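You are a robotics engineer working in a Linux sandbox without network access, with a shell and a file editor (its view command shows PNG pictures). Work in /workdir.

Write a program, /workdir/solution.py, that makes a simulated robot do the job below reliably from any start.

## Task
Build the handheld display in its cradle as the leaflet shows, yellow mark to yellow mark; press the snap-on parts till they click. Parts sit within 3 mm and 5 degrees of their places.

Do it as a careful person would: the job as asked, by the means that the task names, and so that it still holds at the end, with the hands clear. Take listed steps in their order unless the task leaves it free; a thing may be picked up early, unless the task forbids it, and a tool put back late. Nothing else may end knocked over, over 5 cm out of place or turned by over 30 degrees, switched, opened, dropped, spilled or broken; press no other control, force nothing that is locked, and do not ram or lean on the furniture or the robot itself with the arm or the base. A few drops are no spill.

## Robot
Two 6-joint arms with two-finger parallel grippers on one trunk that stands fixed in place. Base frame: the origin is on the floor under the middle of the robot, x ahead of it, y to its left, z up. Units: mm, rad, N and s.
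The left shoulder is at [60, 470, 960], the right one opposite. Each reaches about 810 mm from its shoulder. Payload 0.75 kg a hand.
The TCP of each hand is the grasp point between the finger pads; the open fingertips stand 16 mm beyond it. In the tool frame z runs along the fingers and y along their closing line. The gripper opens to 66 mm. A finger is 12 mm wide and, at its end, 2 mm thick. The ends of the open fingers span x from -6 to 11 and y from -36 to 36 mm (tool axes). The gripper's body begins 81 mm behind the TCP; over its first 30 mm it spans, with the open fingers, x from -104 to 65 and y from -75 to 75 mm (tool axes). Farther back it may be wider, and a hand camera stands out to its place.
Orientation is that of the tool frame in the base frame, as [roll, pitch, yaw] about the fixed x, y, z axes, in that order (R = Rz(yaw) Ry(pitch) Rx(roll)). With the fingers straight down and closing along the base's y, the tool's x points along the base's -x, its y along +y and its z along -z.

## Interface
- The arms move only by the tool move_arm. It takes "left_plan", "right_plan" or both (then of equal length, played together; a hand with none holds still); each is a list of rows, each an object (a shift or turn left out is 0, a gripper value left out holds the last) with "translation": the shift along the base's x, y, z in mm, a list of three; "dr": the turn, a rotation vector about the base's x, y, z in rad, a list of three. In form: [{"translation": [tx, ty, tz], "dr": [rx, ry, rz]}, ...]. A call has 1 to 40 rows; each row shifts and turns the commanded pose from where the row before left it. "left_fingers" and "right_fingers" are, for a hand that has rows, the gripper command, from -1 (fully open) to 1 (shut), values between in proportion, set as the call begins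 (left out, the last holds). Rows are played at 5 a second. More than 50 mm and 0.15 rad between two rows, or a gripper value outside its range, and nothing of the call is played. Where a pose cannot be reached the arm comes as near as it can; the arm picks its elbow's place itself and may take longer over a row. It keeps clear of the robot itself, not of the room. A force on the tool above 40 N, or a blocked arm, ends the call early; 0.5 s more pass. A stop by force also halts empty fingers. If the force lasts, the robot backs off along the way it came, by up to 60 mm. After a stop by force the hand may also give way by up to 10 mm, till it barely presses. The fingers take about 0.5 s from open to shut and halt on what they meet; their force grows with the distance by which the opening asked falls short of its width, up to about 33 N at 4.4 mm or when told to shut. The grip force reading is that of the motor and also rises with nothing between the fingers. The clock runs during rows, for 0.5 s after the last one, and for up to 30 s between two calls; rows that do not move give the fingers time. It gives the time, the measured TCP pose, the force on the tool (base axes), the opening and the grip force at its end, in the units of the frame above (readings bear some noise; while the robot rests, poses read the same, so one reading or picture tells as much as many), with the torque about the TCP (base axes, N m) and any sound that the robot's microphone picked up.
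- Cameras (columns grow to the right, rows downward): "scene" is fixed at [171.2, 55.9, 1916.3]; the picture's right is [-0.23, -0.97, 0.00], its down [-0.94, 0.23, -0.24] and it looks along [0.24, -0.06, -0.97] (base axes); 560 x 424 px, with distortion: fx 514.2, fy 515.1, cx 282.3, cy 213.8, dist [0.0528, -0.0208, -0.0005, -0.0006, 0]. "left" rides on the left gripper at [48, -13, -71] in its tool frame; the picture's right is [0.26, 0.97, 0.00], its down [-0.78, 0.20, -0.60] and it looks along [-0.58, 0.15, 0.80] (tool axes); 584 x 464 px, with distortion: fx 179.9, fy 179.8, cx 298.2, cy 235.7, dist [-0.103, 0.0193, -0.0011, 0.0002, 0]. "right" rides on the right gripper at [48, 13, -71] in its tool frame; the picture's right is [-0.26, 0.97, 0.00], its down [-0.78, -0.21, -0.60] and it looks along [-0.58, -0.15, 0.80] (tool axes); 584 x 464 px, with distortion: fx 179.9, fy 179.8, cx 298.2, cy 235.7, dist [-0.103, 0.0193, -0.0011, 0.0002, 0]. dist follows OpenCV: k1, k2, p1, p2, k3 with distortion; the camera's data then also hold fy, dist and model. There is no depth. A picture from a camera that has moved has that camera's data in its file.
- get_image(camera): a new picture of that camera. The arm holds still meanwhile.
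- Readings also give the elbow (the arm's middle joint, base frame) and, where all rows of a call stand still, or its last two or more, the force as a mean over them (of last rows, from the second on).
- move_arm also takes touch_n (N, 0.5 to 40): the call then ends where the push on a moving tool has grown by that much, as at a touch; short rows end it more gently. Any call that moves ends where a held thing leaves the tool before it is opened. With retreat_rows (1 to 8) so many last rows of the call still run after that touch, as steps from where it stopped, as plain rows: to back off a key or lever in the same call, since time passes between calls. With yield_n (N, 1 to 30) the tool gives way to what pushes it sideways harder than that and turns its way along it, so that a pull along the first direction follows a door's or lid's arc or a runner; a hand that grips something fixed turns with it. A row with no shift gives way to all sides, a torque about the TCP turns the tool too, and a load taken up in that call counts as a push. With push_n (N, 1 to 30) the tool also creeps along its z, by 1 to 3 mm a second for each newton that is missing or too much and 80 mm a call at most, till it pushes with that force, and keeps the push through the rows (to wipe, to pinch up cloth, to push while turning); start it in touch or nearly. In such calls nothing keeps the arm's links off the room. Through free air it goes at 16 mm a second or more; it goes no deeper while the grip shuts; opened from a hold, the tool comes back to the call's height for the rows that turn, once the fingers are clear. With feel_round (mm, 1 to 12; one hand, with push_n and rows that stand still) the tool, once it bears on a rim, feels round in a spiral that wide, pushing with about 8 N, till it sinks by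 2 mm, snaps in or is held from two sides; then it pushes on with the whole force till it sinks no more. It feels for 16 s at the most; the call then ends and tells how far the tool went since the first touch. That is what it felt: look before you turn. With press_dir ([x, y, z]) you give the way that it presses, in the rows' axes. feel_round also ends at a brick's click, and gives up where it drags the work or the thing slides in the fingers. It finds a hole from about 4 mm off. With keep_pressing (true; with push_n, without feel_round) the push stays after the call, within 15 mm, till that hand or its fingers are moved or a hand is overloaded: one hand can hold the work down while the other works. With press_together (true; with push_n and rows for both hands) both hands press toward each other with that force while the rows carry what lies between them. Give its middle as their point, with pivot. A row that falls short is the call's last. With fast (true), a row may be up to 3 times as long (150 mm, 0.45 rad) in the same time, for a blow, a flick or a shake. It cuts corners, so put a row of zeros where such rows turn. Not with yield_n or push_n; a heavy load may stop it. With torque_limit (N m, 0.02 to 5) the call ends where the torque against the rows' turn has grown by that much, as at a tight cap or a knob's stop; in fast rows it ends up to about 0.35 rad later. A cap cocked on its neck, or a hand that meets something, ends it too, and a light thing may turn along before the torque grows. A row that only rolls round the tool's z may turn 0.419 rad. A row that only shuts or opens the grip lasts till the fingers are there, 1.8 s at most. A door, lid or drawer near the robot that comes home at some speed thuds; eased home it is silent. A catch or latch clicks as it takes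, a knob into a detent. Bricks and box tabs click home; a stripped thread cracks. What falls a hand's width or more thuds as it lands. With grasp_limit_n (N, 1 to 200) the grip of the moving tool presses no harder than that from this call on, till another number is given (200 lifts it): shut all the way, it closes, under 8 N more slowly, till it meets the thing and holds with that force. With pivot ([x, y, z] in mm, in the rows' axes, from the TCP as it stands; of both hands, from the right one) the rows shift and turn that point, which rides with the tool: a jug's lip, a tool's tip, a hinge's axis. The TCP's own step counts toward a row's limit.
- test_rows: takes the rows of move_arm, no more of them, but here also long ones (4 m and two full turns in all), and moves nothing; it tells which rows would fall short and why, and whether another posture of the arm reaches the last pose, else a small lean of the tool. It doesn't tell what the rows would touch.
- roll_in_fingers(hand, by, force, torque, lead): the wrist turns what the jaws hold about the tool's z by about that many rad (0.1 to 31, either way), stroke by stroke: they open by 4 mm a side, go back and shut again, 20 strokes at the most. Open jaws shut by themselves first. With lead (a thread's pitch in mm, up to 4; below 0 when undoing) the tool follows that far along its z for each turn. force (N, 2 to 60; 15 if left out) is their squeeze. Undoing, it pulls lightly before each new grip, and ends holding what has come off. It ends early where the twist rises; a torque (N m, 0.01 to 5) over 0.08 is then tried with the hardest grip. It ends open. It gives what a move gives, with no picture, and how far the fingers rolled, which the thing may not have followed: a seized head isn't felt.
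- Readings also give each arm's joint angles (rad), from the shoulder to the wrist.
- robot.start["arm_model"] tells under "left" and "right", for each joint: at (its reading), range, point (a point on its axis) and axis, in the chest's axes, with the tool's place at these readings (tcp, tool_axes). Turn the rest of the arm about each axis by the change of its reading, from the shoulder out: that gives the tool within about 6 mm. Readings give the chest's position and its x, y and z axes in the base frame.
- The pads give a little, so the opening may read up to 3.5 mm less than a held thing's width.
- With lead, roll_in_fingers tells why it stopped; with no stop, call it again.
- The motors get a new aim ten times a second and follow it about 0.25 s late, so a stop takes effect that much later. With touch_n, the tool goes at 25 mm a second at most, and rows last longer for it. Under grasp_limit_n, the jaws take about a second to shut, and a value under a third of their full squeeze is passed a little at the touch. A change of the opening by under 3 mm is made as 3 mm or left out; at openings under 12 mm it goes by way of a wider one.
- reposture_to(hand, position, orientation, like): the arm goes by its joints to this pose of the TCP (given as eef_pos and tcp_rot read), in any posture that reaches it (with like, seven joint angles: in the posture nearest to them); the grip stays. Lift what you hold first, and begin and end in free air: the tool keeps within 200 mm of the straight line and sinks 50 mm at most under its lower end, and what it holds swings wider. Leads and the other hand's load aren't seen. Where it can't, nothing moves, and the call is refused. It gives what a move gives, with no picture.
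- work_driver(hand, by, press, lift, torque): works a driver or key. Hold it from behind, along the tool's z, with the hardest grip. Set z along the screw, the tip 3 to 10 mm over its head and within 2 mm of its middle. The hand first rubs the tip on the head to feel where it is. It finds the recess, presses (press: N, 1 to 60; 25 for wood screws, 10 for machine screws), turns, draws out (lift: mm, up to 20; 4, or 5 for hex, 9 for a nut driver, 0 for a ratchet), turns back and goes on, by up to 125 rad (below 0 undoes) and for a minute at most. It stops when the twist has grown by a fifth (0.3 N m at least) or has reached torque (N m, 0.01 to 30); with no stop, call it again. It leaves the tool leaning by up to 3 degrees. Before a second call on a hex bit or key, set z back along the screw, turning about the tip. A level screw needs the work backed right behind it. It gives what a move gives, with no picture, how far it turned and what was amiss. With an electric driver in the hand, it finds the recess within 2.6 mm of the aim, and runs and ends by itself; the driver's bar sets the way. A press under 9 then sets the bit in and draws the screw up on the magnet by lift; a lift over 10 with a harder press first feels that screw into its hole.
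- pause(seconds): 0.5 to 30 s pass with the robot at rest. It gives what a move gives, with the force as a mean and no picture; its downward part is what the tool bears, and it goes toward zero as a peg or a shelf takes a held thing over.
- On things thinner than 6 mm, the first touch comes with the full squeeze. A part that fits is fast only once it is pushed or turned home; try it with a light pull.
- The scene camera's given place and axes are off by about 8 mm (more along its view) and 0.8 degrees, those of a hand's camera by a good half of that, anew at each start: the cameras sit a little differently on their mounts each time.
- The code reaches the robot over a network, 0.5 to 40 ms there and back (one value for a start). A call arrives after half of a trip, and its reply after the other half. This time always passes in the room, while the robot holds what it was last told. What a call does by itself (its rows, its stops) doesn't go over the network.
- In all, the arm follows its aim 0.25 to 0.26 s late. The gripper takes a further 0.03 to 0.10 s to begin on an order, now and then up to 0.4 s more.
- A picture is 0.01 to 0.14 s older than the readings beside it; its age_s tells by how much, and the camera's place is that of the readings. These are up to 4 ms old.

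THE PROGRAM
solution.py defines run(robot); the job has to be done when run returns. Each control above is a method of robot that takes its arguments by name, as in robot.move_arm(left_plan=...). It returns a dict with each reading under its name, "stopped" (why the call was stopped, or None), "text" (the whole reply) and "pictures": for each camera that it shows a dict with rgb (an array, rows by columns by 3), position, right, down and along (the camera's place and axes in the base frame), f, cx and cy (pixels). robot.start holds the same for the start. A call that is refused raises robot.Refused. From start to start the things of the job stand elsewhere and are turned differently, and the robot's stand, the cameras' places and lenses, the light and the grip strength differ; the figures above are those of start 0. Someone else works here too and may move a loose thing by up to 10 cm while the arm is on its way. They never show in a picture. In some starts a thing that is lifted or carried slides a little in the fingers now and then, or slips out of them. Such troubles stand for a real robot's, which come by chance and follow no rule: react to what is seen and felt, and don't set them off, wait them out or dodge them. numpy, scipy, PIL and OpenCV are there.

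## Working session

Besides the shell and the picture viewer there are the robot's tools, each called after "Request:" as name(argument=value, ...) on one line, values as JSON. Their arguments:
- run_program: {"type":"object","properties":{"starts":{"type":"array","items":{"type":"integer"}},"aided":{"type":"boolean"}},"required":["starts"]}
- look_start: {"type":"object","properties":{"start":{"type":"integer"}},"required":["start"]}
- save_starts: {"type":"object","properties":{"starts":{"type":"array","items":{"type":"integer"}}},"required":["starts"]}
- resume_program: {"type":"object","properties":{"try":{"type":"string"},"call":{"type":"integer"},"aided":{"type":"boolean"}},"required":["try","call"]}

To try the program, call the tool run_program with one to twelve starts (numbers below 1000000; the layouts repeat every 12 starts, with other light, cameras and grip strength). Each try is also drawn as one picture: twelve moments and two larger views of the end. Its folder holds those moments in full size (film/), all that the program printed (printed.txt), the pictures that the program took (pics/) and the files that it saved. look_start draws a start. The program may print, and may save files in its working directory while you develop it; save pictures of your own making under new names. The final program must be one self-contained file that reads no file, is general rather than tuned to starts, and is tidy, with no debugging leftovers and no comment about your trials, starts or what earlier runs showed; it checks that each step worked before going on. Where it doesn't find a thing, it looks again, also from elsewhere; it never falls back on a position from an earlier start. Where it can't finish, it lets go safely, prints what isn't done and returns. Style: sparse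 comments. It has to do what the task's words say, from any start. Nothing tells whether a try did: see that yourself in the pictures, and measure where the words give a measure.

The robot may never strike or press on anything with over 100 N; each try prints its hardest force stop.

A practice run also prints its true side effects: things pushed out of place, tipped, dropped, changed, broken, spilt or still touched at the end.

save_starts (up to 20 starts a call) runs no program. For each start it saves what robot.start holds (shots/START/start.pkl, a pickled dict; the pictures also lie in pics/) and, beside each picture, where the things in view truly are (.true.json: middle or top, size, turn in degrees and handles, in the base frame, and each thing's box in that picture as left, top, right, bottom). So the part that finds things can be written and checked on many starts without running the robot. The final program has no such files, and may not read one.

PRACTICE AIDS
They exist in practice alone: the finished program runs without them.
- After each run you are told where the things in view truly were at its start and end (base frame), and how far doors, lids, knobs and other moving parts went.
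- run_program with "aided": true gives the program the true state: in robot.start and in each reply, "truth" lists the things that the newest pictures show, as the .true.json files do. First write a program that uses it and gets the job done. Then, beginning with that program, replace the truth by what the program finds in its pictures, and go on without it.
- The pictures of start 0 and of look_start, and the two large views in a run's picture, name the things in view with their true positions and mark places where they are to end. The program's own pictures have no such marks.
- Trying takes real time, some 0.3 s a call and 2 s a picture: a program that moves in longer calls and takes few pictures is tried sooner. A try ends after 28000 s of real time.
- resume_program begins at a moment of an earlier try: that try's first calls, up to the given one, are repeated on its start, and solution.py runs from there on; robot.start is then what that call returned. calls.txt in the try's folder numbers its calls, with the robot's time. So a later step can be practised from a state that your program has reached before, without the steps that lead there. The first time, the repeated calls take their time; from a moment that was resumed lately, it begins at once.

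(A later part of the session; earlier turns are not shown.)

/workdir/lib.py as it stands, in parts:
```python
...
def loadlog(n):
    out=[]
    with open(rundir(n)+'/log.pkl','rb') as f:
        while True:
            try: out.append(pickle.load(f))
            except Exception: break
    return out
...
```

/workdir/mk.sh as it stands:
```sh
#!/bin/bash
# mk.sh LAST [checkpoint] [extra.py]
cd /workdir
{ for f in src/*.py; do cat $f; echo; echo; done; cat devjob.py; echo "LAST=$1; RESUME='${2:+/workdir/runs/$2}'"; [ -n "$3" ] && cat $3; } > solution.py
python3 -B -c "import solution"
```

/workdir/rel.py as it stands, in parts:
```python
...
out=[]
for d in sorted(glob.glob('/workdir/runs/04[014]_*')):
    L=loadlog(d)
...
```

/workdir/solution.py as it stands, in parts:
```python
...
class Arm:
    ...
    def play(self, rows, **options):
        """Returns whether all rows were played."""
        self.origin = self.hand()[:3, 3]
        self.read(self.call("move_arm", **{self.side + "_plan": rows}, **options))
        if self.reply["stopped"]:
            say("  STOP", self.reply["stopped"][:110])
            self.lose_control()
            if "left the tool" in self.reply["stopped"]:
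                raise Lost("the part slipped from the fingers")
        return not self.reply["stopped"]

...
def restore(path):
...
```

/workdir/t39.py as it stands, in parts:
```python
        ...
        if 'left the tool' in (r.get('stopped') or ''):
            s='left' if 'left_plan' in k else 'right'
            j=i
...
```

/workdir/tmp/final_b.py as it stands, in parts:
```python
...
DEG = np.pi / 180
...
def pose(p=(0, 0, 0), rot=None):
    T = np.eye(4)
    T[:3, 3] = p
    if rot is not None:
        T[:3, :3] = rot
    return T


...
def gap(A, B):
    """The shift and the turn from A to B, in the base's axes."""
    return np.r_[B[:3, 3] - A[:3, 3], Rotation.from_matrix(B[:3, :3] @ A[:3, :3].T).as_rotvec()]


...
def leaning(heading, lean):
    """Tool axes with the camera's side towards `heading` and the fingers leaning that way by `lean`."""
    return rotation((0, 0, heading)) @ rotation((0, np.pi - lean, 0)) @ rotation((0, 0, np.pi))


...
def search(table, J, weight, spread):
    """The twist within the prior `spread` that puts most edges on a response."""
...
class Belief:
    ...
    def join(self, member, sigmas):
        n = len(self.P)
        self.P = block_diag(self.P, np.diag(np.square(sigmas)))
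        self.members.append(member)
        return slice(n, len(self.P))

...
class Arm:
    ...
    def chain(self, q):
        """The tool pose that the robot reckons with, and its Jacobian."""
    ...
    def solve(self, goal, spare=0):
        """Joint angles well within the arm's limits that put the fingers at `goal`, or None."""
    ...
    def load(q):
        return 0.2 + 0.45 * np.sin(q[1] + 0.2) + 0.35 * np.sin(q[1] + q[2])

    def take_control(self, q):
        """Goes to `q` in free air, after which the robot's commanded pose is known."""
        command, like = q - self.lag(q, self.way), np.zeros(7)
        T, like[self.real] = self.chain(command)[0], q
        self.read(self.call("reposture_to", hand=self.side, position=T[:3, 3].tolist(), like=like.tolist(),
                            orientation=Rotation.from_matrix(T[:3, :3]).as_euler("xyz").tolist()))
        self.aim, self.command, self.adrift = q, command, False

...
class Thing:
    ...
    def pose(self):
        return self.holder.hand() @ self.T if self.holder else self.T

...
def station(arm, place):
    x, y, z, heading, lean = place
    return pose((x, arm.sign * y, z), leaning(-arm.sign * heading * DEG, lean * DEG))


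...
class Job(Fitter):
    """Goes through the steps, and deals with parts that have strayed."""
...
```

```bash
cd /workdir && cut -c1-170 runs/057_start209/say.txt | head -70; cat > calls.py <<'E'
import sys
from lib import *
d=glob.glob('/workdir/runs/'+sys.argv[1]+'*')[0];a,b=int(sys.argv[2]),int(sys.argv[3]);s=sys.argv[4] if len(sys.argv)>4 else 'right'
std=('clock','left_','right_','chest','right joints allow','left joints allow')
for i,name,tag,k,r in loadlog(d):
    if a<=i<=b and name!='get_image':
        ex=[l for l in r.get('text','').split('\n') if l and not l.startswith(std)]
        print(i,name[:6],len(k.get(s+'_plan',[])),r.get(s+'_eef_pos'),r.get(s+'_joint angles'),r.get(s+'_contact_force'),' / '.join(ex)[:420])
E
python3 calls.py 057 160 215
```

```text
163 battery right [ 30.   0. 180. 180.]
168      see battery NO 0.04 n105 s0 [-0.3 -0.4  0.  -0.1  0.  -0.8]
168 TROUBLE the battery is not where it was
173   sight [(0.72, [245.0, -344.0, 741.0], 'battery'), (0.71, [245.0, -343.0, 740.0], 'battery'), (0.34, [245.0, -343.0, 740.0], 'battery')]
177   sight [(0.67, [245.0, -343.0, 740.0], 'battery'), (0.67, [245.0, -343.0, 741.0], 'battery'), (0.34, [243.0, -333.0, 741.0], 'battery')]
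177   adopt battery 0.67 [ 244.9 -343.2  740.4] -123 1
182      see battery OK 0.86 n100 s0 [-0.3 -0.5 -0.3 -9.6 -6.   9.1]
182 battery right [ 30.   0. 180. 180.]
186      see battery OK 0.88 n106 s1 [ 0.1 -0.7 -0.1 -2.3 -0.   3.5]
189      see battery OK 0.87 n97 s0 [ 0.2 -0.  -0.4  2.2  0.8 -2.4]
189    nudge [ 68.2 -28.2  69.4] F [ 5.7 -1.3 -3.6]
190    nudge [ 56.7 -26.3  69.8] F [ 5.4 -2.7 -5.1]
191    nudge [ 56.4 -26.3  70.3] F [ 6.5 -1.5 -5.5]
192    nudge [ 56.1 -26.3  70.2] F [ 5.3 -1.8 -4.9]
193    nudge [ 56.  -26.3  70.2] F [ 5.3 -1.1 -5. ]
194    nudge [ 55.8 -26.3  70.2] F [ 4.9 -0.9 -6. ]
195    nudge [ 55.7 -26.3  70.2] F [ 4.2 -1.6 -5.5]
196    nudge [ 55.6 -26.3  70.2] F [ 4.  -1.9 -4.1]
197    nudge [ 55.6 -26.3  70.2] F [ 3.9 -0.6 -4.5]
198    nudge [ 55.5 -26.3  70.1] F [ 4.5 -0.2 -4.6]
199    nudge [ 55.4 -26.3  70.1] F [ 3.7 -0.7 -4.3]
200    nudge [ 55.3 -26.3  70.2] F [ 3.9 -1.9 -3.7]
201    nudge [ 55.3 -26.3  70.2] F [ 3.6 -1.1 -4.1]
202    nudge [ 55.2 -26.3  70.3] F [ 3.6 -0.8 -4.2]
203    nudge [ 55.2 -26.3  70.3] F [ 2.8 -0.6 -3.4]
203 TROUBLE a pose is out of reach
209   STOP stopped in row 26 (right hand): the force on the tool passed its limit at 43 N (the readings are from after th
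209 TROUBLE the right arm met something
215   sight []
219   sight [(0.71, [244.0, -343.0, 740.0], 'battery'), (0.71, [244.0, -343.0, 740.0], 'battery'), (0.7, [244.0, -342.0, 740.0], 'battery')]
223   sight []
226   STOP stopped in row 14 (right hand): the force on the tool passed its limit at 43 N (the readings are from after th
226 TROUBLE the right arm met something
228 TROUBLE reposture_to was refused (it found no way there; nothing moved)
231 TROUBLE reposture_to was refused (it found no way there; nothing moved)
233 TROUBLE reposture_to was refused (it found no way there; nothing moved)
236 TROUBLE reposture_to was refused (it found no way there; nothing moved)
236 RESULT FAIL the battery could not be fitted
236 ALL DONE
164 move_a 3 [298.2, -440.6, 802.3] [-0.283, 0.089, 0.0, 2.649, 1.063, 0.574, 0.841] [-1.3, 1.1, -6.2] 
165 repost 0 [302.7, -441.7, 809.0] [-0.283, 0.061, 0.0, 2.649, 1.063, 0.574, 0.841] [0.8, -0.2, -4.2] 
166 move_a 4 [304.0, -444.2, 801.0] [-0.286, 0.098, 0.0, 2.653, 1.126, 0.548, 0.771] [2.1, 0.8, 3.8] 
167 move_a 3 [303.7, -444.2, 800.9] [-0.286, 0.098, 0.0, 2.653, 1.126, 0.548, 0.771] [2.6, 0.1, 3.6] 
169 move_a 8 [304.9, -445.5, 835.8] [-0.293, -0.059, 0.0, 2.632, 0.908, 0.644, 1.025] [2.6, -0.8, -4.3] 
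170 move_a 3 [305.2, -445.6, 836.0] [-0.293, -0.059, 0.0, 2.632, 0.909, 0.642, 1.025] [-0.2, 0.2, -0.6] 
171 move_a 4 [304.4, -446.7, 853.1] [-0.297, -0.129, 0.0, 2.613, 0.813, 0.703, 1.136] [0.8, 0.9, -6.7] 
172 move_a 6 [292.3, -430.1, 844.8] [-0.147, -0.236, 0.0, 2.777, 1.042, 0.44, 1.37] [6.8, -2.0, -2.6] 
174 move_a 3 [291.3, -429.9, 844.4] [-0.145, -0.237, 0.0, 2.78, 1.042, 0.438, 1.37] [3.7, -1.6, -0.9] 
175 move_a 6 [290.7, -428.9, 844.2] [-0.14, -0.237, 0.0, 2.78, 1.038, 0.438, 1.377] [4.8, -1.7, -4.2] right hand out of reach, approached as far as the arm can: row 1 (row 1: the arm would meet the robot's body; short by 7.0 mm and 0.035 rad)
176 move_a 22 [307.6, -435.6, 816.7] [-0.185, -0.033, 0.0, 2.756, 1.445, 0.414, 0.97] [1.0, -0.9, 2.5] right hand out of reach, approached as far as the arm can: row 16 (row 16: the arm would meet the robot's body; short by 7.0 mm and 0.017 rad)
178 move_a 8 [342.2, -472.0, 847.3] [-0.342, -0.04, 0.0, 2.557, 0.96, 0.602, 1.66] [0.7, 1.3, -6.3] 
179 move_a 3 [342.5, -472.7, 847.9] [-0.342, -0.044, 0.0, 2.555, 0.949, 0.602, 1.681] [-0.4, -0.8, -6.5] 
180 move_a 11 [269.6, -422.4, 851.1] [-0.216, -0.232, 0.0, 2.723, 0.808, 0.688, 1.623] [6.1, -3.2, -2.8] right hand out of reach, approached as far as the arm can: row 9 (row 9: the arm would meet the robot's body; short by 10.0 mm and 0.052 rad)
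181 move_a 22 [300.8, -415.5, 838.7] [-0.25, -0.052, 0.0, 2.683, 1.121, 0.674, 1.417] [0.1, -0.7, 3.9] right hand out of reach, approached as far as the arm can: row 15 (row 15: the arm would meet the robot's body; short by 3.0 mm and 0.017 rad)
183 move_a 11 [237.0, -425.9, 873.2] [-0.365, -0.251, 0.0, 2.67, 0.66, 1.023, 1.747] [6.6, -2.0, -2.3] 
184 move_a 21 [270.8, -408.6, 861.7] [-0.356, -0.091, 0.0, 2.663, 0.942, 0.948, 1.602] [4.4, -3.1, -2.6] right hand out of reach, approached as far as the arm can: row 17 (row 17: the arm would meet the robot's body; short by 6.0 mm and 0.035 rad)
185 move_a 3 [270.5, -408.4, 861.6] [-0.356, -0.091, 0.0, 2.665, 0.942, 0.946, 1.602] [5.7, -1.5, -3.5] 
187 move_a 22 [288.2, -392.5, 835.5] [-0.204, 0.009, 0.0, 2.651, 1.07, 0.771, 1.532] [5.1, -3.2, -4.9] 
188 move_a 24 [308.0, -383.6, 823.3] [-0.173, 0.101, 0.0, 2.653, 1.321, 0.721, 1.262] [5.7, -1.3, -3.6] 
190 move_a 2 [296.5, -381.6, 823.7] [-0.173, 0.075, 0.0, 2.695, 1.34, 0.716, 1.237] [5.4, -2.7, -5.1] right hand out of reach, approached as far as the arm can: row 1 (row 1: the arm would meet the robot's body; short by 18.0 mm and 0.0 rad)
191 move_a 1 [296.1, -381.6, 824.2] [-0.173, 0.072, 0.0, 2.697, 1.34, 0.716, 1.237] [6.5, -1.5, -5.5] right hand out of reach, approached as far as the arm can: row 1 (row 1: the arm would meet the robot's body; short by 48.0 mm and 0.0 rad)
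192 move_a 1 [295.8, -381.6, 824.2] [-0.173, 0.072, 0.0, 2.697, 1.34, 0.716, 1.237] [5.3, -1.8, -4.9] right hand out of reach, approached as far as the arm can: row 1 (row 1: the arm would meet the robot's body; short by 48.0 mm and 0.0 rad)
193 move_a 1 [295.7, -381.6, 824.2] [-0.173, 0.072, 0.0, 2.698, 1.34, 0.716, 1.237] [5.3, -1.1, -5.0] right hand out of reach, approached as far as the arm can: row 1 (row 1: the arm would meet the robot's body; short by 46.0 mm and 0.0 rad)
194 move_a 2 [295.5, -381.6, 824.2] [-0.173, 0.072, 0.0, 2.698, 1.34, 0.716, 1.237] [4.9, -0.9, -6.0] right hand out of reach, approached as far as the arm can: row 1 (row 1: the arm would meet the robot's body; short by 28.0 mm and 0.0 rad)
195 move_a 1 [295.4, -381.6, 824.1] [-0.173, 0.07, 0.0, 2.698, 1.34, 0.716, 1.237] [4.2, -1.6, -5.5] right hand out of reach, approached as far as the arm can: row 1 (row 1: the arm would meet the robot's body; short by 49.0 mm and 0.0 rad)
196 move_a 1 [295.3, -381.6, 824.1] [-0.173, 0.07, 0.0, 2.698, 1.34, 0.716, 1.237] [4.0, -1.9, -4.1] right hand out of reach, approached as far as the arm can: row 1 (row 1: the arm would meet the robot's body; short by 45.0 mm and 0.0 rad)
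197 move_a 1 [295.3, -381.6, 824.1] [-0.173, 0.07, 0.0, 2.698, 1.34, 0.716, 1.237] [3.9, -0.6, -4.5] right hand out of reach, approached as far as the arm can: row 1 (row 1: the arm would meet the robot's body; short by 46.0 mm and 0.0 rad)
198 move_a 1 [295.2, -381.6, 824.1] [-0.173, 0.07, 0.0, 2.7, 1.34, 0.714, 1.237] [4.5, -0.2, -4.6] right hand out of reach, approached as far as the arm can: row 1 (row 1: the arm would meet the robot's body; short by 45.0 mm and 0.0 rad)
199 move_a 1 [295.1, -381.6, 824.1] [-0.173, 0.07, 0.0, 2.7, 1.34, 0.714, 1.237] [3.7, -0.7, -4.3] right hand out of reach, approached as far as the arm can: row 1 (row 1: the arm would meet the robot's body; short by 46.0 mm and 0.0 rad)
200 move_a 1 [295.0, -381.6, 824.2] [-0.173, 0.07, 0.0, 2.7, 1.34, 0.714, 1.237] [3.9, -1.9, -3.7] right hand out of reach, approached as far as the arm can: row 1 (row 1: the arm would meet the robot's body; short by 43.0 mm and 0.0 rad)
201 move_a 1 [295.0, -381.6, 824.2] [-0.173, 0.07, 0.0, 2.7, 1.34, 0.714, 1.237] [3.6, -1.1, -4.1] right hand out of reach, approached as far as the arm can: row 1 (row 1: the arm would meet the robot's body; short by 46.0 mm and 0.0 rad)
202 move_a 1 [294.9, -381.6, 824.2] [-0.173, 0.068, 0.0, 2.7, 1.34, 0.714, 1.237] [3.6, -0.8, -4.2] right hand out of reach, approached as far as the arm can: row 1 (row 1: the arm would meet the robot's body; short by 46.0 mm and 0.0 rad)
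203 move_a 1 [294.9, -381.6, 824.2] [-0.173, 0.068, 0.0, 2.7, 1.34, 0.714, 1.237] [2.8, -0.6, -3.4] right hand out of reach, approached as far as the arm can: row 1 (row 1: the arm would meet the robot's body; short by 44.0 mm and 0.0 rad)
204 move_a 17 [657.6, -505.0, 914.9] [-0.323, 1.201, 0.0, 0.291, 0.92, 1.731, 2.618] [-8.7, 2.9, 0.6] right hand out of reach, approached as far as the arm can: row 9 (row 9: joint 2 at its end (1 is at the shoulder); short by 34.0 mm and 0.035 rad)
205 move_a 3 [658.0, -505.1, 918.7] [-0.323, 1.203, 0.0, 0.274, 0.922, 1.737, 2.628] [-4.4, 1.6, -0.4] 
206 move_a 40 [658.1, -505.1, 918.9] [-0.323, 1.203, 0.0, 0.272, 0.922, 1.737, 2.628] [-3.7, 0.6, -0.5] right hand out of reach, approached as far as the arm can: row 1 (row 1: joint 2 at its end (1 is at the shoulder); short by 40.0 mm and 0.035 rad)
207 move_a 6 [614.2, -505.7, 904.6] [-0.351, 0.948, 0.0, 0.841, 0.906, 1.632, 2.335] [16.0, -5.4, -1.8] 
208 move_a 40 [642.8, -514.1, 959.7] [-0.351, 1.141, 0.0, 0.276, 0.965, 1.819, 2.597] [-7.6, 4.2, 0.8] right hand out of reach, approached as far as the arm can: row 2 (row 2: the arm is stretched; short by 46.0 mm and 0.017 rad)
209 move_a 40 [518.4, -485.2, 770.4] [-0.346, 0.756, 0.0, 1.67, 0.958, 1.047, 1.717] [-5.6, 2.1, 1.0] stops so far: 1, the hardest at 43 N / stopped in row 26 (right hand): the force on the tool passed its limit at 43 N (the readings are from after the stop); the commanded pose is now the measured one
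210 move_a 10 [477.9, -480.9, 800.9] [-0.353, 0.6, 0.0, 1.824, 0.878, 1.061, 1.765] [6.9, -3.0, -3.9] stops so far: 1, the hardest at 43 N
211 repost 0 [426.1, -375.5, 1109.5] [-0.227, -0.009, 0.0, 1.765, 1.061, 1.564, 1.499] [1.1, 0.1, -4.2] stops so far: 1, the hardest at 43 N
212 move_a 3 [425.7, -375.4, 1110.3] [-0.227, -0.009, 0.0, 1.763, 1.063, 1.566, 1.497] [1.9, -0.4, -3.0] stops so far: 1, the hardest at 43 N
213 move_a 22 [171.5, -303.4, 920.7] [0.106, -0.508, 0.0, 2.822, 1.03, 1.117, 1.124] [7.3, -0.9, -1.5] right hand out of reach, approached as far as the arm can: row 17 (row 17: the arm would meet the robot's body; short by 6.0 mm and 0.017 rad) / stops so far: 1, the hardest at 43 N
214 move_a 29 [132.2, -268.2, 964.2] [0.19, -0.302, 0.0, 2.782, 1.196, 1.454, 0.944] [4.0, 1.3, -1.1] right hand out of reach, approached as far as the arm can: row 15 (row 15: the arm would meet the robot's body; short by 7.0 mm and 0.035 rad) / stops so far: 1, the hardest at 43 N
```

```bash
cd /workdir && cat > exp30.py <<'E'
def run(robot):
    import time,pickle
    job=Job(robot);out=[]
    arm=job.arms[1]
    arm.take_control(arm.solve(station(arm,(400,350,900,60,10))))
    T0=arm.chain(arm.command)[0]
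    t=time.time()
    for y,z,heading,lean in product((-540,-470,-400,-340,-270,-180,-80),(756,800,850),(-60,-20,20,60,100,140),(0,15,32)):
        Ts=[pose((x,y,z),leaning(heading*DEG,lean*DEG)) for x in np.arange(420,100,-10)]
        rows=[];T=T0
        for U in Ts:
            s=gap(T,U);T=U;rows.append({'translation':s[:3].tolist(),'dr':s[3:].tolist()})
        r=robot.test_rows(right_plan=rows)
        if len(out)<3: print(r)
        out.append((y,z,heading,lean,Ts,r['text']))
    print(time.time()-t,robot.pause(seconds=0.5)['clock'])
    pickle.dump((out,robot.start['arm_model'],robot.start),open('map.pkl','wb'))
E
./mk.sh 3 '' exp30.py
```

```text
(no output)
```

Request:
run_program(starts=[209,207,202], aided=true)

```text
start 209: the program ran to its end; ended at 21 s after 380 calls; force stops 0; side effects: none; picture: runs/058_start209/film.png
truly, at the start (base frame, mm): back shell middle [442.0, -231.0, 752.0], turned -78.0 degrees; round speaker middle [434.0, -431.0, 745.0], turned -93.0 degrees; white spacer middle [614.0, -255.0, 752.0], turned -74.0 degrees; white spacer middle [628.0, -305.0, 752.0], turned -74.0 degrees; white spacer middle [643.0, -355.0, 752.0], turned -74.0 degrees; white spacer middle [658.0, -405.0, 752.0], turned -74.0 degrees; circuit board middle [351.0, 302.0, 771.0], turned -88.0 degrees; light guide middle [436.0, 343.0, 758.0], turned -93.0 degrees; diffuser middle [435.0, 251.0, 757.0], turned -90.0 degrees; black screen middle [435.0, 159.0, 758.0], turned -87.0 degrees; battery middle [329.0, -398.0, 745.0], turned -119.0 degrees; backlight frame middle [350.0, 157.0, 763.0], turned -90.0 degrees; steel bezel middle [520.0, 250.0, 756.0], turned -90.0 degrees; front cover middle [535.0, -235.0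, 751.0], turned -88.0 degrees; red key cap middle [662.0, -241.0, 752.0], turned -74.0 degrees; yellow key cap middle [676.0, -291.0, 752.0], turned -74.0 degrees
truly, at the end (base frame, mm): back shell middle [442.0, -231.0, 752.0], turned -78.0 degrees; round speaker middle [434.0, -431.0, 745.0], turned -93.0 degrees; white spacer middle [614.0, -255.0, 752.0], turned -74.0 degrees; white spacer middle [628.0, -305.0, 752.0], turned -74.0 degrees; white spacer middle [643.0, -355.0, 752.0], turned -74.0 degrees; white spacer middle [658.0, -405.0, 752.0], turned -74.0 degrees; circuit board middle [351.0, 302.0, 771.0], turned -88.0 degrees; light guide middle [436.0, 343.0, 758.0], turned -93.0 degrees; diffuser middle [435.0, 251.0, 757.0], turned -90.0 degrees; black screen middle [435.0, 159.0, 758.0], turned -87.0 degrees; battery middle [329.0, -398.0, 745.0], turned -119.0 degrees; backlight frame middle [350.0, 157.0, 763.0], turned -90.0 degrees; steel bezel middle [520.0, 250.0, 756.0], turned -90.0 degrees; front cover middle [535.0, -235.0, 751.0], turned -88.0 degrees; red key cap middle [662.0, -241.0, 752.0], turned -74.0 degrees; yellow key cap middle [676.0, -291.0, 752.0], turned -74.0 degrees
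23, 24, 25, 26, 27, 28, 29, 30, 31, 32 (row 1: joint 6 at its end (1 is at the shoulder); short by 156.0 mm and 1.379 rad; no clear posture reaches the last pose from here)', 'truth': [{'name': 'back shell', 'centre': [442.0, -231.0, 752.0], 'size': [150.0, 58.0, 24.0], 'yaw': -78.0, 'tilt': 0, 'foot_top_z': [740.0, 764.0]}, {'name': 'round speaker', 'centre': [434.0, -431.0, 745.0], 'size': [28.0, 28.0, 10.0], 'yaw': -93.0, 'tilt': 0, 'foot_top_z': [740.0, 750.0]}, {'name': 'white spacer', 'centre': [614.0, -255.0, 752.0], 'size': [12.0, 12.0, 13.0], 'yaw': -74.0, 'tilt': 0, 'foot_top_z': [746.0, 759.0]}, {'name': 'white spacer', 'centre': [628.0, -305.0, 752.0], 'size': [12.0, 12.0, 13.0], 'yaw': -74.0, 'tilt': 0, 'foot_top_z': [746.0, 759.0]}, {'name': 'white spacer', 'centre': [643.0, -355.0, 752.0], 'size': [12.0, 12.0, 13.0], 'yaw': -74.0, 'tilt': 0, 'foot_top_z': [746.0, 759.0]}, {'name': 'white spacer', 'centre': [658.0, -405.0, 752.0], 'size': [12.0, 12.0, 13.0], 'yaw': -74.0, 'tilt': 0, 'foot_top_z': [746.0, 759.0]}, {'name': 'circuit board', 'centre': [351.0, 302.0, 771.0], 'size': [137.0, 46.0, 29.0], 'yaw': -88.0, 'tilt': 0, 'foot_top_z': [757.0, 786.0]}, {'name': 'light guide', 'centre': [436.0, 343.0, 758.0], 'size': [58.0, 40.0, 3.0], 'yaw': -93.0, 'tilt': 0, 'foot_top_z': [757.0, 760.0]}, {'name': 'diffuser', 'centre': [435.0, 251.0, 757.0], 'size': [58.0, 40.0, 1.0], 'yaw': -90.0, 'tilt': 0, 'foot_top_z': [757.0, 758.0]}, {'name': 'black screen', 'centre': [435.0, 159.0, 758.0], 'size': [58.0, 40.0, 2.0], 'yaw': -87.0, 'tilt': 0, 'foot_top_z': [757.0, 759.0]}, {'name': 'battery', 'centre': [329.0, -398.0, 745.0], 'size': [50.0, 34.0, 10.0], 'yaw': -119.0, 'tilt': 0, 'foot_top_z': [740.0, 750.0]}, {'name': 'backlight frame', 'centre': [350.0, 157.0, 763.0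], 'size': [68.0, 46.0, 12.0], 'yaw': -90.0, 'tilt': 0, 'foot_top_z': [757.0, 769.0]}, {'name': 'steel bezel', 'centre': [520.0, 250.0, 756.0], 'size': [72.0, 50.0, 5.0], 'yaw': -90.0, 'tilt': 0, 'foot_top_z': [753.0, 758.0]}, {'name': 'front cover', 'centre': [535.0, -235.0, 751.0], 'size': [150.0, 58.0, 22.0], 'yaw': -88.0, 'tilt': 0, 'foot_top_z': [740.0, 762.0]}, {'name': 'red key cap', 'centre': [662.0, -241.0, 752.0], 'size': [13.0, 13.0, 12.0], 'yaw': -74.0, 'tilt': 0, 'foot_top_z': [746.0, 758.0]}, {'name': 'yellow key cap', 'centre': [676.0, -291.0, 752.0], 'size': [13.0, 13.0, 12.0], 'yaw': -74.0, 'tilt': 0, 'foot_top_z': [746.0, 758.0]}], 'pictures': {}}
105.20182418823242 20.6

start 207: the program ran to its end; ended at 8 s after 380 calls; force stops 0; side effects: none; picture: runs/058_start207/film.png
truly, at the start (base frame, mm): back shell middle [368.0, -240.0, 752.0], turned -99.0 degrees; round speaker middle [490.0, -441.0, 745.0], turned -77.0 degrees; white spacer middle [615.0, -292.0, 752.0], turned -89.0 degrees; white spacer middle [616.0, -344.0, 752.0], turned -89.0 degrees; white spacer middle [618.0, -396.0, 752.0], turned -89.0 degrees; circuit board middle [440.0, 408.0, 771.0], turned -109.0 degrees; light guide middle [534.0, 418.0, 758.0], turned -114.0 degrees; diffuser middle [502.0, 331.0, 757.0], turned -111.0 degrees; black screen middle [470.0, 245.0, 758.0], turned -108.0 degrees; battery middle [379.0, -370.0, 745.0], turned -73.0 degrees; backlight frame middle [389.0, 272.0, 763.0], turned -111.0 degrees; steel bezel middle [582.0, 302.0, 756.0], turned -111.0 degrees; front cover middle [519.0, -223.0, 751.0], turned -104.0 degrees; yellow key cap middle [665.0, -290.0, 752.0], turned -89.0 degrees; green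 key cap middle [666.0, -342.0, 752.0], turned -89.0 degrees; black wheel cap middle [668.0, -394.0, 754.0], turned -89.0 degrees
truly, at the end (base frame, mm): back shell middle [368.0, -240.0, 752.0], turned -99.0 degrees; round speaker middle [490.0, -441.0, 745.0], turned -77.0 degrees; white spacer middle [616.0, -344.0, 752.0], turned -89.0 degrees; white spacer middle [618.0, -396.0, 752.0], turned -89.0 degrees; circuit board middle [440.0, 408.0, 771.0], turned -109.0 degrees; light guide middle [534.0, 418.0, 758.0], turned -114.0 degrees; diffuser middle [502.0, 331.0, 757.0], turned -111.0 degrees; black screen middle [470.0, 245.0, 758.0], turned -108.0 degrees; battery middle [379.0, -370.0, 745.0], turned -73.0 degrees; backlight frame middle [389.0, 272.0, 763.0], turned -111.0 degrees; steel bezel middle [582.0, 302.0, 756.0], turned -111.0 degrees; front cover middle [519.0, -223.0, 751.0], turned -104.0 degrees; yellow key cap middle [665.0, -290.0, 752.0], turned -89.0 degrees; green key cap middle [666.0, -342.0, 752.0], turned -89.0 degrees; black wheel cap middle [668.0, -394.0, 754.0], turned -89.0 degrees; peg holder middle [641.0, -317.0, 745.0], turned -89.0 degrees
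5, 26, 27, 28, 29, 30, 31, 32 (row 1: joint 6 at its end (1 is at the shoulder); short by 156.0 mm and 1.379 rad; no clear posture reaches the last pose from here)', 'truth': [{'name': 'back shell', 'centre': [368.0, -240.0, 752.0], 'size': [150.0, 58.0, 24.0], 'yaw': -99.0, 'tilt': 0, 'foot_top_z': [740.0, 764.0]}, {'name': 'round speaker', 'centre': [490.0, -441.0, 745.0], 'size': [28.0, 28.0, 10.0], 'yaw': -77.0, 'tilt': 0, 'foot_top_z': [740.0, 750.0]}, {'name': 'white spacer', 'centre': [615.0, -292.0, 752.0], 'size': [12.0, 12.0, 13.0], 'yaw': -89.0, 'tilt': 0, 'foot_top_z': [746.0, 759.0]}, {'name': 'white spacer', 'centre': [616.0, -344.0, 752.0], 'size': [12.0, 12.0, 13.0], 'yaw': -89.0, 'tilt': 0, 'foot_top_z': [746.0, 759.0]}, {'name': 'white spacer', 'centre': [618.0, -396.0, 752.0], 'size': [12.0, 12.0, 13.0], 'yaw': -89.0, 'tilt': 0, 'foot_top_z': [746.0, 759.0]}, {'name': 'circuit board', 'centre': [440.0, 408.0, 771.0], 'size': [137.0, 46.0, 29.0], 'yaw': -109.0, 'tilt': 0, 'foot_top_z': [757.0, 786.0]}, {'name': 'light guide', 'centre': [534.0, 418.0, 758.0], 'size': [58.0, 40.0, 3.0], 'yaw': -114.0, 'tilt': 0, 'foot_top_z': [757.0, 760.0]}, {'name': 'diffuser', 'centre': [502.0, 331.0, 757.0], 'size': [58.0, 40.0, 1.0], 'yaw': -111.0, 'tilt': 0, 'foot_top_z': [757.0, 758.0]}, {'name': 'black screen', 'centre': [470.0, 245.0, 758.0], 'size': [58.0, 40.0, 2.0], 'yaw': -108.0, 'tilt': 0, 'foot_top_z': [757.0, 759.0]}, {'name': 'battery', 'centre': [379.0, -370.0, 745.0], 'size': [50.0, 34.0, 10.0], 'yaw': -73.0, 'tilt': 0, 'foot_top_z': [740.0, 750.0]}, {'name': 'backlight frame', 'centre': [389.0, 272.0, 763.0], 'size': [68.0, 46.0, 12.0], 'yaw': -111.0, 'tilt': 0, 'foot_top_z': [757.0, 769.0]}, {'name': 'steel bezel', 'centre': [582.0, 302.0, 756.0], 'size':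 [72.0, 50.0, 5.0], 'yaw': -111.0, 'tilt': 0, 'foot_top_z': [753.0, 758.0]}, {'name': 'front cover', 'centre': [519.0, -223.0, 751.0], 'size': [150.0, 58.0, 22.0], 'yaw': -104.0, 'tilt': 0, 'foot_top_z': [740.0, 762.0]}, {'name': 'yellow key cap', 'centre': [665.0, -290.0, 752.0], 'size': [13.0, 13.0, 12.0], 'yaw': -89.0, 'tilt': 0, 'foot_top_z': [746.0, 758.0]}, {'name': 'green key cap', 'centre': [666.0, -342.0, 752.0], 'size': [13.0, 13.0, 12.0], 'yaw': -89.0, 'tilt': 0, 'foot_top_z': [746.0, 758.0]}, {'name': 'black wheel cap', 'centre': [668.0, -394.0, 754.0], 'size': [22.0, 22.0, 16.0], 'yaw': -89.0, 'tilt': 0, 'foot_top_z': [746.0, 762.0]}], 'pictures': {}}
98.48673892021179 8.2

start 202: the program ran to its end; ended at 18 s after 380 calls; force stops 0; side effects: none; picture: runs/058_start202/film.png
truly, at the start (base frame, mm): back shell middle [367.0, -185.0, 752.0], turned -56.0 degrees; round speaker middle [494.0, -400.0, 745.0], turned -90.0 degrees; white spacer middle [625.0, -279.0, 752.0], turned -92.0 degrees; white spacer middle [623.0, -331.0, 752.0], turned -92.0 degrees; white spacer middle [621.0, -383.0, 752.0], turned -92.0 degrees; circuit board middle [463.0, 367.0, 771.0], turned -101.0 degrees; light guide middle [555.0, 389.0, 758.0], turned -106.0 degrees; diffuser middle [535.0, 299.0, 757.0], turned -103.0 degrees; black screen middle [514.0, 210.0, 758.0], turned -100.0 degrees; battery middle [407.0, -392.0, 745.0], turned -117.0 degrees; backlight frame middle [430.0, 226.0, 763.0], turned -103.0 degrees; steel bezel middle [617.0, 280.0, 756.0], turned -103.0 degrees; front cover middle [534.0, -234.0, 751.0], turned -104.0 degrees; red key cap middle [677.0, -229.0, 752.0], turned -92.0 degrees; yellow key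 cap middle [675.0, -281.0, 752.0], turned -92.0 degrees; green key cap middle [673.0, -332.0, 752.0], turned -92.0 degrees
truly, at the end (base frame, mm): back shell middle [367.0, -185.0, 752.0], turned -56.0 degrees; round speaker middle [494.0, -400.0, 745.0], turned -90.0 degrees; white spacer middle [625.0, -279.0, 752.0], turned -92.0 degrees; white spacer middle [623.0, -331.0, 752.0], turned -92.0 degrees; white spacer middle [621.0, -383.0, 752.0], turned -92.0 degrees; circuit board middle [463.0, 367.0, 771.0], turned -101.0 degrees; light guide middle [555.0, 389.0, 758.0], turned -106.0 degrees; diffuser middle [535.0, 299.0, 757.0], turned -103.0 degrees; black screen middle [514.0, 210.0, 758.0], turned -100.0 degrees; battery middle [407.0, -392.0, 745.0], turned -117.0 degrees; backlight frame middle [430.0, 226.0, 763.0], turned -103.0 degrees; steel bezel middle [617.0, 280.0, 756.0], turned -103.0 degrees; front cover middle [534.0, -234.0, 751.0], turned -104.0 degrees; red key cap middle [677.0, -229.0, 752.0], turned -92.0 degrees; yellow key cap middle [675.0, -281.0, 752.0], turned -92.0 degrees; green key cap middle [673.0, -332.0, 752.0], turned -92.0 degrees
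25, 26, 27, 28, 29, 30, 31, 32 (row 1: joint 6 at its end (1 is at the shoulder); short by 156.0 mm and 1.379 rad; no clear posture reaches the last pose from here)', 'truth': [{'name': 'back shell', 'centre': [367.0, -185.0, 752.0], 'size': [150.0, 58.0, 24.0], 'yaw': -56.0, 'tilt': 0, 'foot_top_z': [740.0, 764.0]}, {'name': 'round speaker', 'centre': [494.0, -400.0, 745.0], 'size': [28.0, 28.0, 10.0], 'yaw': -90.0, 'tilt': 0, 'foot_top_z': [740.0, 750.0]}, {'name': 'white spacer', 'centre': [625.0, -279.0, 752.0], 'size': [12.0, 12.0, 13.0], 'yaw': -92.0, 'tilt': 0, 'foot_top_z': [746.0, 759.0]}, {'name': 'white spacer', 'centre': [623.0, -331.0, 752.0], 'size': [12.0, 12.0, 13.0], 'yaw': -92.0, 'tilt': 0, 'foot_top_z': [746.0, 759.0]}, {'name': 'white spacer', 'centre': [621.0, -383.0, 752.0], 'size': [12.0, 12.0, 13.0], 'yaw': -92.0, 'tilt': 0, 'foot_top_z': [746.0, 759.0]}, {'name': 'circuit board', 'centre': [463.0, 367.0, 771.0], 'size': [137.0, 46.0, 29.0], 'yaw': -101.0, 'tilt': 0, 'foot_top_z': [757.0, 786.0]}, {'name': 'light guide', 'centre': [555.0, 389.0, 758.0], 'size': [58.0, 40.0, 3.0], 'yaw': -106.0, 'tilt': 0, 'foot_top_z': [757.0, 760.0]}, {'name': 'diffuser', 'centre': [535.0, 299.0, 757.0], 'size': [58.0, 40.0, 1.0], 'yaw': -103.0, 'tilt': 0, 'foot_top_z': [757.0, 758.0]}, {'name': 'black screen', 'centre': [514.0, 210.0, 758.0], 'size': [58.0, 40.0, 2.0], 'yaw': -100.0, 'tilt': 0, 'foot_top_z': [757.0, 759.0]}, {'name': 'battery', 'centre': [407.0, -392.0, 745.0], 'size': [50.0, 34.0, 10.0], 'yaw': -117.0, 'tilt': 0, 'foot_top_z': [740.0, 750.0]}, {'name': 'backlight frame', 'centre': [430.0, 226.0, 763.0], 'size': [68.0, 46.0, 12.0], 'yaw': -103.0, 'tilt': 0, 'foot_top_z': [757.0, 769.0]}, {'name': 'steel bezel', 'centre': [617.0, 280.0, 756.0], 'size':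 [72.0, 50.0, 5.0], 'yaw': -103.0, 'tilt': 0, 'foot_top_z': [753.0, 758.0]}, {'name': 'front cover', 'centre': [534.0, -234.0, 751.0], 'size': [150.0, 58.0, 22.0], 'yaw': -104.0, 'tilt': 0, 'foot_top_z': [740.0, 762.0]}, {'name': 'red key cap', 'centre': [677.0, -229.0, 752.0], 'size': [13.0, 13.0, 12.0], 'yaw': -92.0, 'tilt': 0, 'foot_top_z': [746.0, 758.0]}, {'name': 'yellow key cap', 'centre': [675.0, -281.0, 752.0], 'size': [13.0, 13.0, 12.0], 'yaw': -92.0, 'tilt': 0, 'foot_top_z': [746.0, 758.0]}, {'name': 'green key cap', 'centre': [673.0, -332.0, 752.0], 'size': [13.0, 13.0, 12.0], 'yaw': -92.0, 'tilt': 0, 'foot_top_z': [746.0, 758.0]}], 'pictures': {}}
104.09788203239441 18.2
```

```bash
cd /workdir && cat > mp.py <<'E'
import pickle,re,numpy as np
def get(s):
    out,model,start=pickle.load(open('/workdir/runs/058_start%d/map.pkl'%s,'rb'));R={}
    for y,z,h,l,Ts,text in out:
        m=re.search(r'row (\d+): ([^;]*);',text)
        R[y,z,h,l]=(420-10*(int(m.group(1))-1),m.group(2)) if m else (0,'')
    return R,out,start
if __name__=='__main__':
    A,out,_=get(209);B=get(207)[0];C=get(202)[0]
    print(out[100][5]);print(out[200][5]);print(set(v[1] for v in A.values()))
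    print('differ',sum(A[k]!=B[k] for k in A),sum(A[k]!=C[k] for k in A))
    ab={"the arm would meet the robot's body":'b'}
    for z in (756,800,850):
      print('z',z,' headings -60 -20 20 60 100 140 x leans 0 15 32')
      for y in (-540,-470,-400,-340,-270,-180,-80):
        print('%5d'%y,' | '.join(' '.join('%3d%s'%(A[y,z,h,l][0],ab.get(A[y,z,h,l][1],A[y,z,h,l][1][6:7] if 'joint' in A[y,z,h,l][1] else '?')) for l in (0,15,32)) for h in (-60,-20,20,60,100,140)))
E
python3 mp.py
```

```text
right hand would fall short: row 21, 22, 23, 24, 25, 26, 27, 28, 29, 30, 31, 32 (row 21: the arm would meet the robot's body; short by 11.0 mm and 0.0 rad; no clear posture reaches the last pose from here)
right hand would fall short: row 1, 2, 3, 4, 5, 6, 7, 8, 9, 10, 11, 12, 13, 14, 15, 16, 17, 18, 19, 20, 21, 22, 23, 24, 25, 26, 27, 28, 29, 30, 31, 32 (row 1: joint 6 at its end (1 is at the shoulder); short by 45.0 mm and 1.553 rad; no clear posture reaches the last pose from here)
{'joint 6 at its end (1 is at the shoulder)', "the arm can't take that pose from this posture", "the arm would meet the robot's body"}
differ 6 0
z 756  headings -60 -20 20 60 100 140 x leans 0 15 32
 -540 4206 4206 4206 | 4206 4206 4206 | 240b 300b 320b | 240b 250b 270b | 250b 240b 240b | 230b 220b 210b
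 -470 4206 4206 4206 | 4206 4206 4206 | 280b 300b 320b | 240b 250b 270b | 250b 240b 240b | 230b 220b 210b
 -400 4206 4206 4206 | 4206 4206 4206 | 270b 300? 320b | 240b 250b 270b | 250b 240b 240b | 230b 220b 210b
 -340 4206 4206 4206 | 4206 4206 4206 | 4206 3706 420? | 240b 250b 270b | 250b 240b 240b | 230b 220b 210b
 -270 4206 4206 4206 | 4206 4206 4206 | 4206 4206 4206 | 240b 250b 270b | 250b 240b 240b | 230b 220b 210b
 -180 4206 4206 4206 | 4206 4206 4206 | 4206 4206 4206 | 240b 250b 270b | 250b 240b 240b | 230b 220b 210b
  -80 4206 4206 4206 | 4206 4206 4206 | 4206 4206 4206 | 3006 2806 270b | 250b 240b 240b | 230b 220b 210b
z 800  headings -60 -20 20 60 100 140 x leans 0 15 32
 -540 4206 4206 4206 | 4206 4206 4206 | 210b 240b 320b | 230b 240b 250b | 230b 230b 220b | 220b 210b 210b
 -470 4206 4206 4206 | 4206 4206 4206 | 260b 300b 320b | 230b 240b 260b | 230b 240b 230b | 220b 210b 210b
 -400 4206 4206 4206 | 4206 4206 4206 | 2606 290b 420? | 230b 250b 260b | 230b 230b 230b | 220b 210b 210b
 -340 4206 4206 4206 | 4206 4206 4206 | 4206 4106 420? | 230b 240b 260b | 230b 230b 220b | 220b 210b 210b
 -270 4206 4206 4206 | 4206 4206 4206 | 4206 4206 4206 | 230b 240b 260b | 230b 230b 220b | 220b 210b 210b
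 -180 4206 4206 4206 | 4206 4206 4206 | 4206 4206 4206 | 2406 240b 260b | 230b 230b 220b | 220b 210b 210b
  -80 4206 4206 4206 | 4206 4206 4206 | 4206 4206 4206 | 3106 2906 2606 | 230b 230b 220b | 220b 210b 210b
z 850  headings -60 -20 20 60 100 140 x leans 0 15 32
 -540 4206 4206 4206 | 4206 4206 4206 | 200b 210b 230b | 210b 210b 210b | 210b 210b 210b | 200b 200b 200b
 -470 4206 4206 4206 | 4206 4206 4206 | 210b 260b 310b | 210b 220b 240b | 210b 210b 210b | 210b 200b 200b
 -400 4206 4206 4206 | 4206 4206 4206 | 2706 2506 310b | 200b 210b 250b | 210b 210b 210b | 210b 200b 200b
 -340 4206 4206 4206 | 4206 4206 4206 | 4206 4106 3806 | 200b 210b 250b | 210b 210b 210b | 200b 200b 200b
 -270 4206 4206 4206 | 4206 4206 4206 | 4206 4206 4206 | 200b 200b 230b | 210b 210b 210b | 200b 200b 200b
 -180 4206 4206 4206 | 4206 4206 4206 | 4206 4206 4206 | 2406 2306 2106 | 210b 210b 210b | 200b 200b 200b
  -80 4206 4206 4206 | 4206 4206 4206 | 4206 4206 4206 | 3106 2906 2706 | 210b 210b 210b | 200b 200b 200b
```

```bash
cd /workdir && cat > mp2.py <<'E'
from mp import *
from scipy.optimize import least_squares
A,out,_=get(209)
D=[]
for y,z,h,l,Ts,text in out:
    x,why=A[y,z,h,l]
    if 'body' in why:
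        T=Ts[0].copy();T[0,3]=x+5;D.append(((y,z,h,l),T))
TT=np.array([d[1] for d in D])
def dist(p,TT):
    X,Z,R,Zb=p[:4]
    S=np.array([[0,36,5,p[4]],[0,-36,5,p[4]],[p[5],p[6],p[7],p[8]],[p[5],-p[6],p[7],p[8]],[p[9],0,p[10],p[11]],[48,13,-71,p[12]],[0,0,-170,p[13]]])
    P=np.einsum('nij,kj->nki',TT[:,:3,:3],S[:,:3])+TT[:,None,:3,3]
    def sd(a,b): return np.hypot(np.maximum(a,0),np.maximum(b,0))+np.minimum(np.maximum(a,b),0)
    d=np.minimum(sd(P[...,0]-X,P[...,2]-Z),sd(np.hypot(P[...,0]-60,P[...,1]+470)-R,P[...,2]-Zb))-S[:,3]
    return d.min(1),d.argmin(1)
p0=np.array([160,830,100,880,15,0,55,-95,30,-80,-100,35,25,45.])
r=least_squares(lambda p:np.r_[dist(p,TT)[0],0.1*(p-p0)],p0,loss='soft_l1',f_scale=3)
print(r.x.round(0));d,k=dist(r.x,TT);print(d.std(),d.min(),d.max(),np.bincount(k))
for (key,T),e,kk in zip(D,d,k):
    if abs(e)>7: print(key,T[0,3],round(e),kk)
E
python3 mp2.py
```

```text
[ 175.  831.  109.  879.   15.    0.   38.  -60.   37.  -79. -112.   35.
   25.   45.]
3.633732695573962 -9.726562995836339 23.462219277250448 [ 0 62  0 95 42]
(-540, 800, 60, 32) 255.0 -7 4
(-540, 800, 100, 32) 225.0 -10 3
(-470, 756, 20, 0) 285.0 9 4
(-470, 800, 20, 15) 305.0 7 4
(-470, 800, 100, 0) 235.0 -8 3
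(-470, 850, 20, 0) 215.0 13 3
(-470, 850, 20, 15) 265.0 23 4
(-400, 850, 100, 32) 215.0 -8 3
(-340, 800, 100, 32) 225.0 -10 3
(-270, 800, 100, 32) 225.0 -10 3
(-270, 850, 60, 32) 235.0 7 4
(-180, 800, 100, 32) 225.0 -10 3
(-80, 800, 100, 32) 225.0 -10 3
```

```bash
cd /workdir && cat > oor.py <<'E'
from lib import *
import re,collections
C=collections.Counter()
for d in sorted(glob.glob('/workdir/runs/04[014]_*')+glob.glob('/workdir/runs/056*')+glob.glob('/workdir/runs/03[4-9]*')):
    if not glob.glob(d+'/log.pkl'): continue
    for i,name,tag,a,r in loadlog(d):
        for l in r.get('text','').split('\n'):
            if name=='move_arm' and l and not l.startswith(('clock','left_','right_','chest','right joints allow','left joints allow','heard','stops so far')):
                key=re.sub(r'[\d.]+','#',l)[:90];C[key]+=1
                if 'reach' in l or 'short' in l: print(d[-12:],i,len(a.get('right_plan',a.get('left_plan'))),l[:200])
for k,v in C.most_common(): print(v,k)
E
python3 oor.py; cat > tr.py <<'E'
import sys,glob,numpy as np
import solution as S
np.set_printoptions(precision=3,suppress=True,linewidth=200)
A=[]
for p in sorted(glob.glob('runs/04[14]_*/cp_*.pkl')):
    job=S.restore(p)
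    A+=[np.r_[a.trail,a.shoulder_play] for a in job.arms]
A=np.array(A);print(A.min(0),A.max(0))
E
python3 tr.py
```

```text
034_start145 628 33 left hand out of reach, approached as far as the arm can: row 24 (row 24: joint 4 at its end (1 is at the shoulder); short by 2.0 mm and 0.07 rad)
034_start145 753 37 left hand out of reach, approached as far as the arm can: row 1 (row 1: the arm can't take that pose from this posture; short by 1.0 mm and 0.087 rad)
034_start145 755 17 left hand out of reach, approached as far as the arm can: row 14 (row 14: joint 6 at its end (1 is at the shoulder); short by 2.0 mm and 0.052 rad)
034_start145 757 40 left hand out of reach, approached as far as the arm can: row 4 (row 4: joint 4, 6 at its end (1 is at the shoulder); short by 3.0 mm and 0.175 rad)
034_start145 758 40 left hand out of reach, approached as far as the arm can: row 5 (row 5: joint 6 at its end (1 is at the shoulder); short by 3.0 mm and 0.052 rad)
034_start145 760 40 left hand out of reach, approached as far as the arm can: row 1 (row 1: joint 6 at its end (1 is at the shoulder); short by 12.0 mm and 0.14 rad)
034_start145 763 28 left hand out of reach, approached as far as the arm can: row 8 (row 8: joint 6 at its end (1 is at the shoulder); short by 2.0 mm and 0.052 rad)
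034_start145 764 25 left hand out of reach, approached as far as the arm can: row 1 (row 1: joint 6 at its end (1 is at the shoulder); short by 3.0 mm and 0.07 rad)
034_start145 766 12 left hand out of reach, approached as far as the arm can: row 1 (row 1: joint 6 at its end (1 is at the shoulder); short by 8.0 mm and 0.07 rad)
034_start145 768 6 left hand out of reach, approached as far as the arm can: row 1 (row 1: joint 6 at its end (1 is at the shoulder); short by 25.0 mm and 0.105 rad)
034_start145 769 18 left hand out of reach, approached as far as the arm can: row 1 (row 1: joint 6 at its end (1 is at the shoulder); short by 18.0 mm and 0.07 rad)
034_start145 770 27 left hand out of reach, approached as far as the arm can: row 1 (row 1: joint 6 at its end (1 is at the shoulder); short by 9.0 mm and 0.07 rad)
034_start145 773 10 left hand out of reach, approached as far as the arm can: row 1 (row 1: joint 6 at its end (1 is at the shoulder); short by 6.0 mm and 0.052 rad)
034_start145 774 40 left hand out of reach, approached as far as the arm can: row 1 (row 1: joint 6 at its end (1 is at the shoulder); short by 21.0 mm and 0.087 rad)
034_start145 779 40 left hand out of reach, approached as far as the arm can: row 3 (row 3: joint 6 at its end (1 is at the shoulder); short by 4.0 mm and 0.052 rad)
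040_start158 966 12 left hand out of reach, approached as far as the arm can: row 9 (row 9: the arm would meet the robot's body; short by 3.0 mm and 0.0 rad)
040_start158 970 13 left hand out of reach, approached as far as the arm can: row 11 (row 11: the arm would meet the robot's body; short by 3.0 mm and 0.0 rad)
040_start158 982 12 left hand out of reach, approached as far as the arm can: row 8 (row 8: the arm would meet the robot's body; short by 4.0 mm and 0.0 rad)
040_start158 998 12 left hand out of reach, approached as far as the arm can: row 8 (row 8: the arm would meet the robot's body; short by 4.0 mm and 0.0 rad)
040_start158 1010 13 left hand out of reach, approached as far as the arm can: row 9 (row 9: the arm would meet the robot's body; short by 6.0 mm and 0.0 rad)
040_start158 1025 14 left hand out of reach, approached as far as the arm can: row 10 (row 10: the arm would meet the robot's body; short by 6.0 mm and 0.0 rad)
044_start179 85 10 right hand out of reach, approached as far as the arm can: row 6 (row 6: the arm would meet the robot's body; short by 7.0 mm and 0.0 rad)
28 stopped in row # (left hand): the held thing left the tool; the commanded pose is now the 
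13 left hand out of reach, approached as far as the arm can: row # (row #: joint # at its end
10 stopped in row # (right hand): the held thing left the tool; the commanded pose is now the
9 stopped in row # (left hand): the force on the tool passed its limit at # N (the readings 
6 left hand out of reach, approached as far as the arm can: row # (row #: the arm would meet
3 stopped in row # (left hand): the arm was blocked; the commanded pose is now the measured 
1 left hand out of reach, approached as far as the arm can: row # (row #: the arm can't take
1 left hand out of reach, approached as far as the arm can: row # (row #: joint #, # at its 
1 stopped in row # (left hand): the arm was blocked (hand on something outside); the command
1 right hand out of reach, approached as far as the arm can: row # (row #: the arm would mee
[-0.003 -0.029 -0.012 -0.006 -0.008 -0.005  0.039] [0.004 0.014 0.018 0.006 0.021 0.006 0.097]
```

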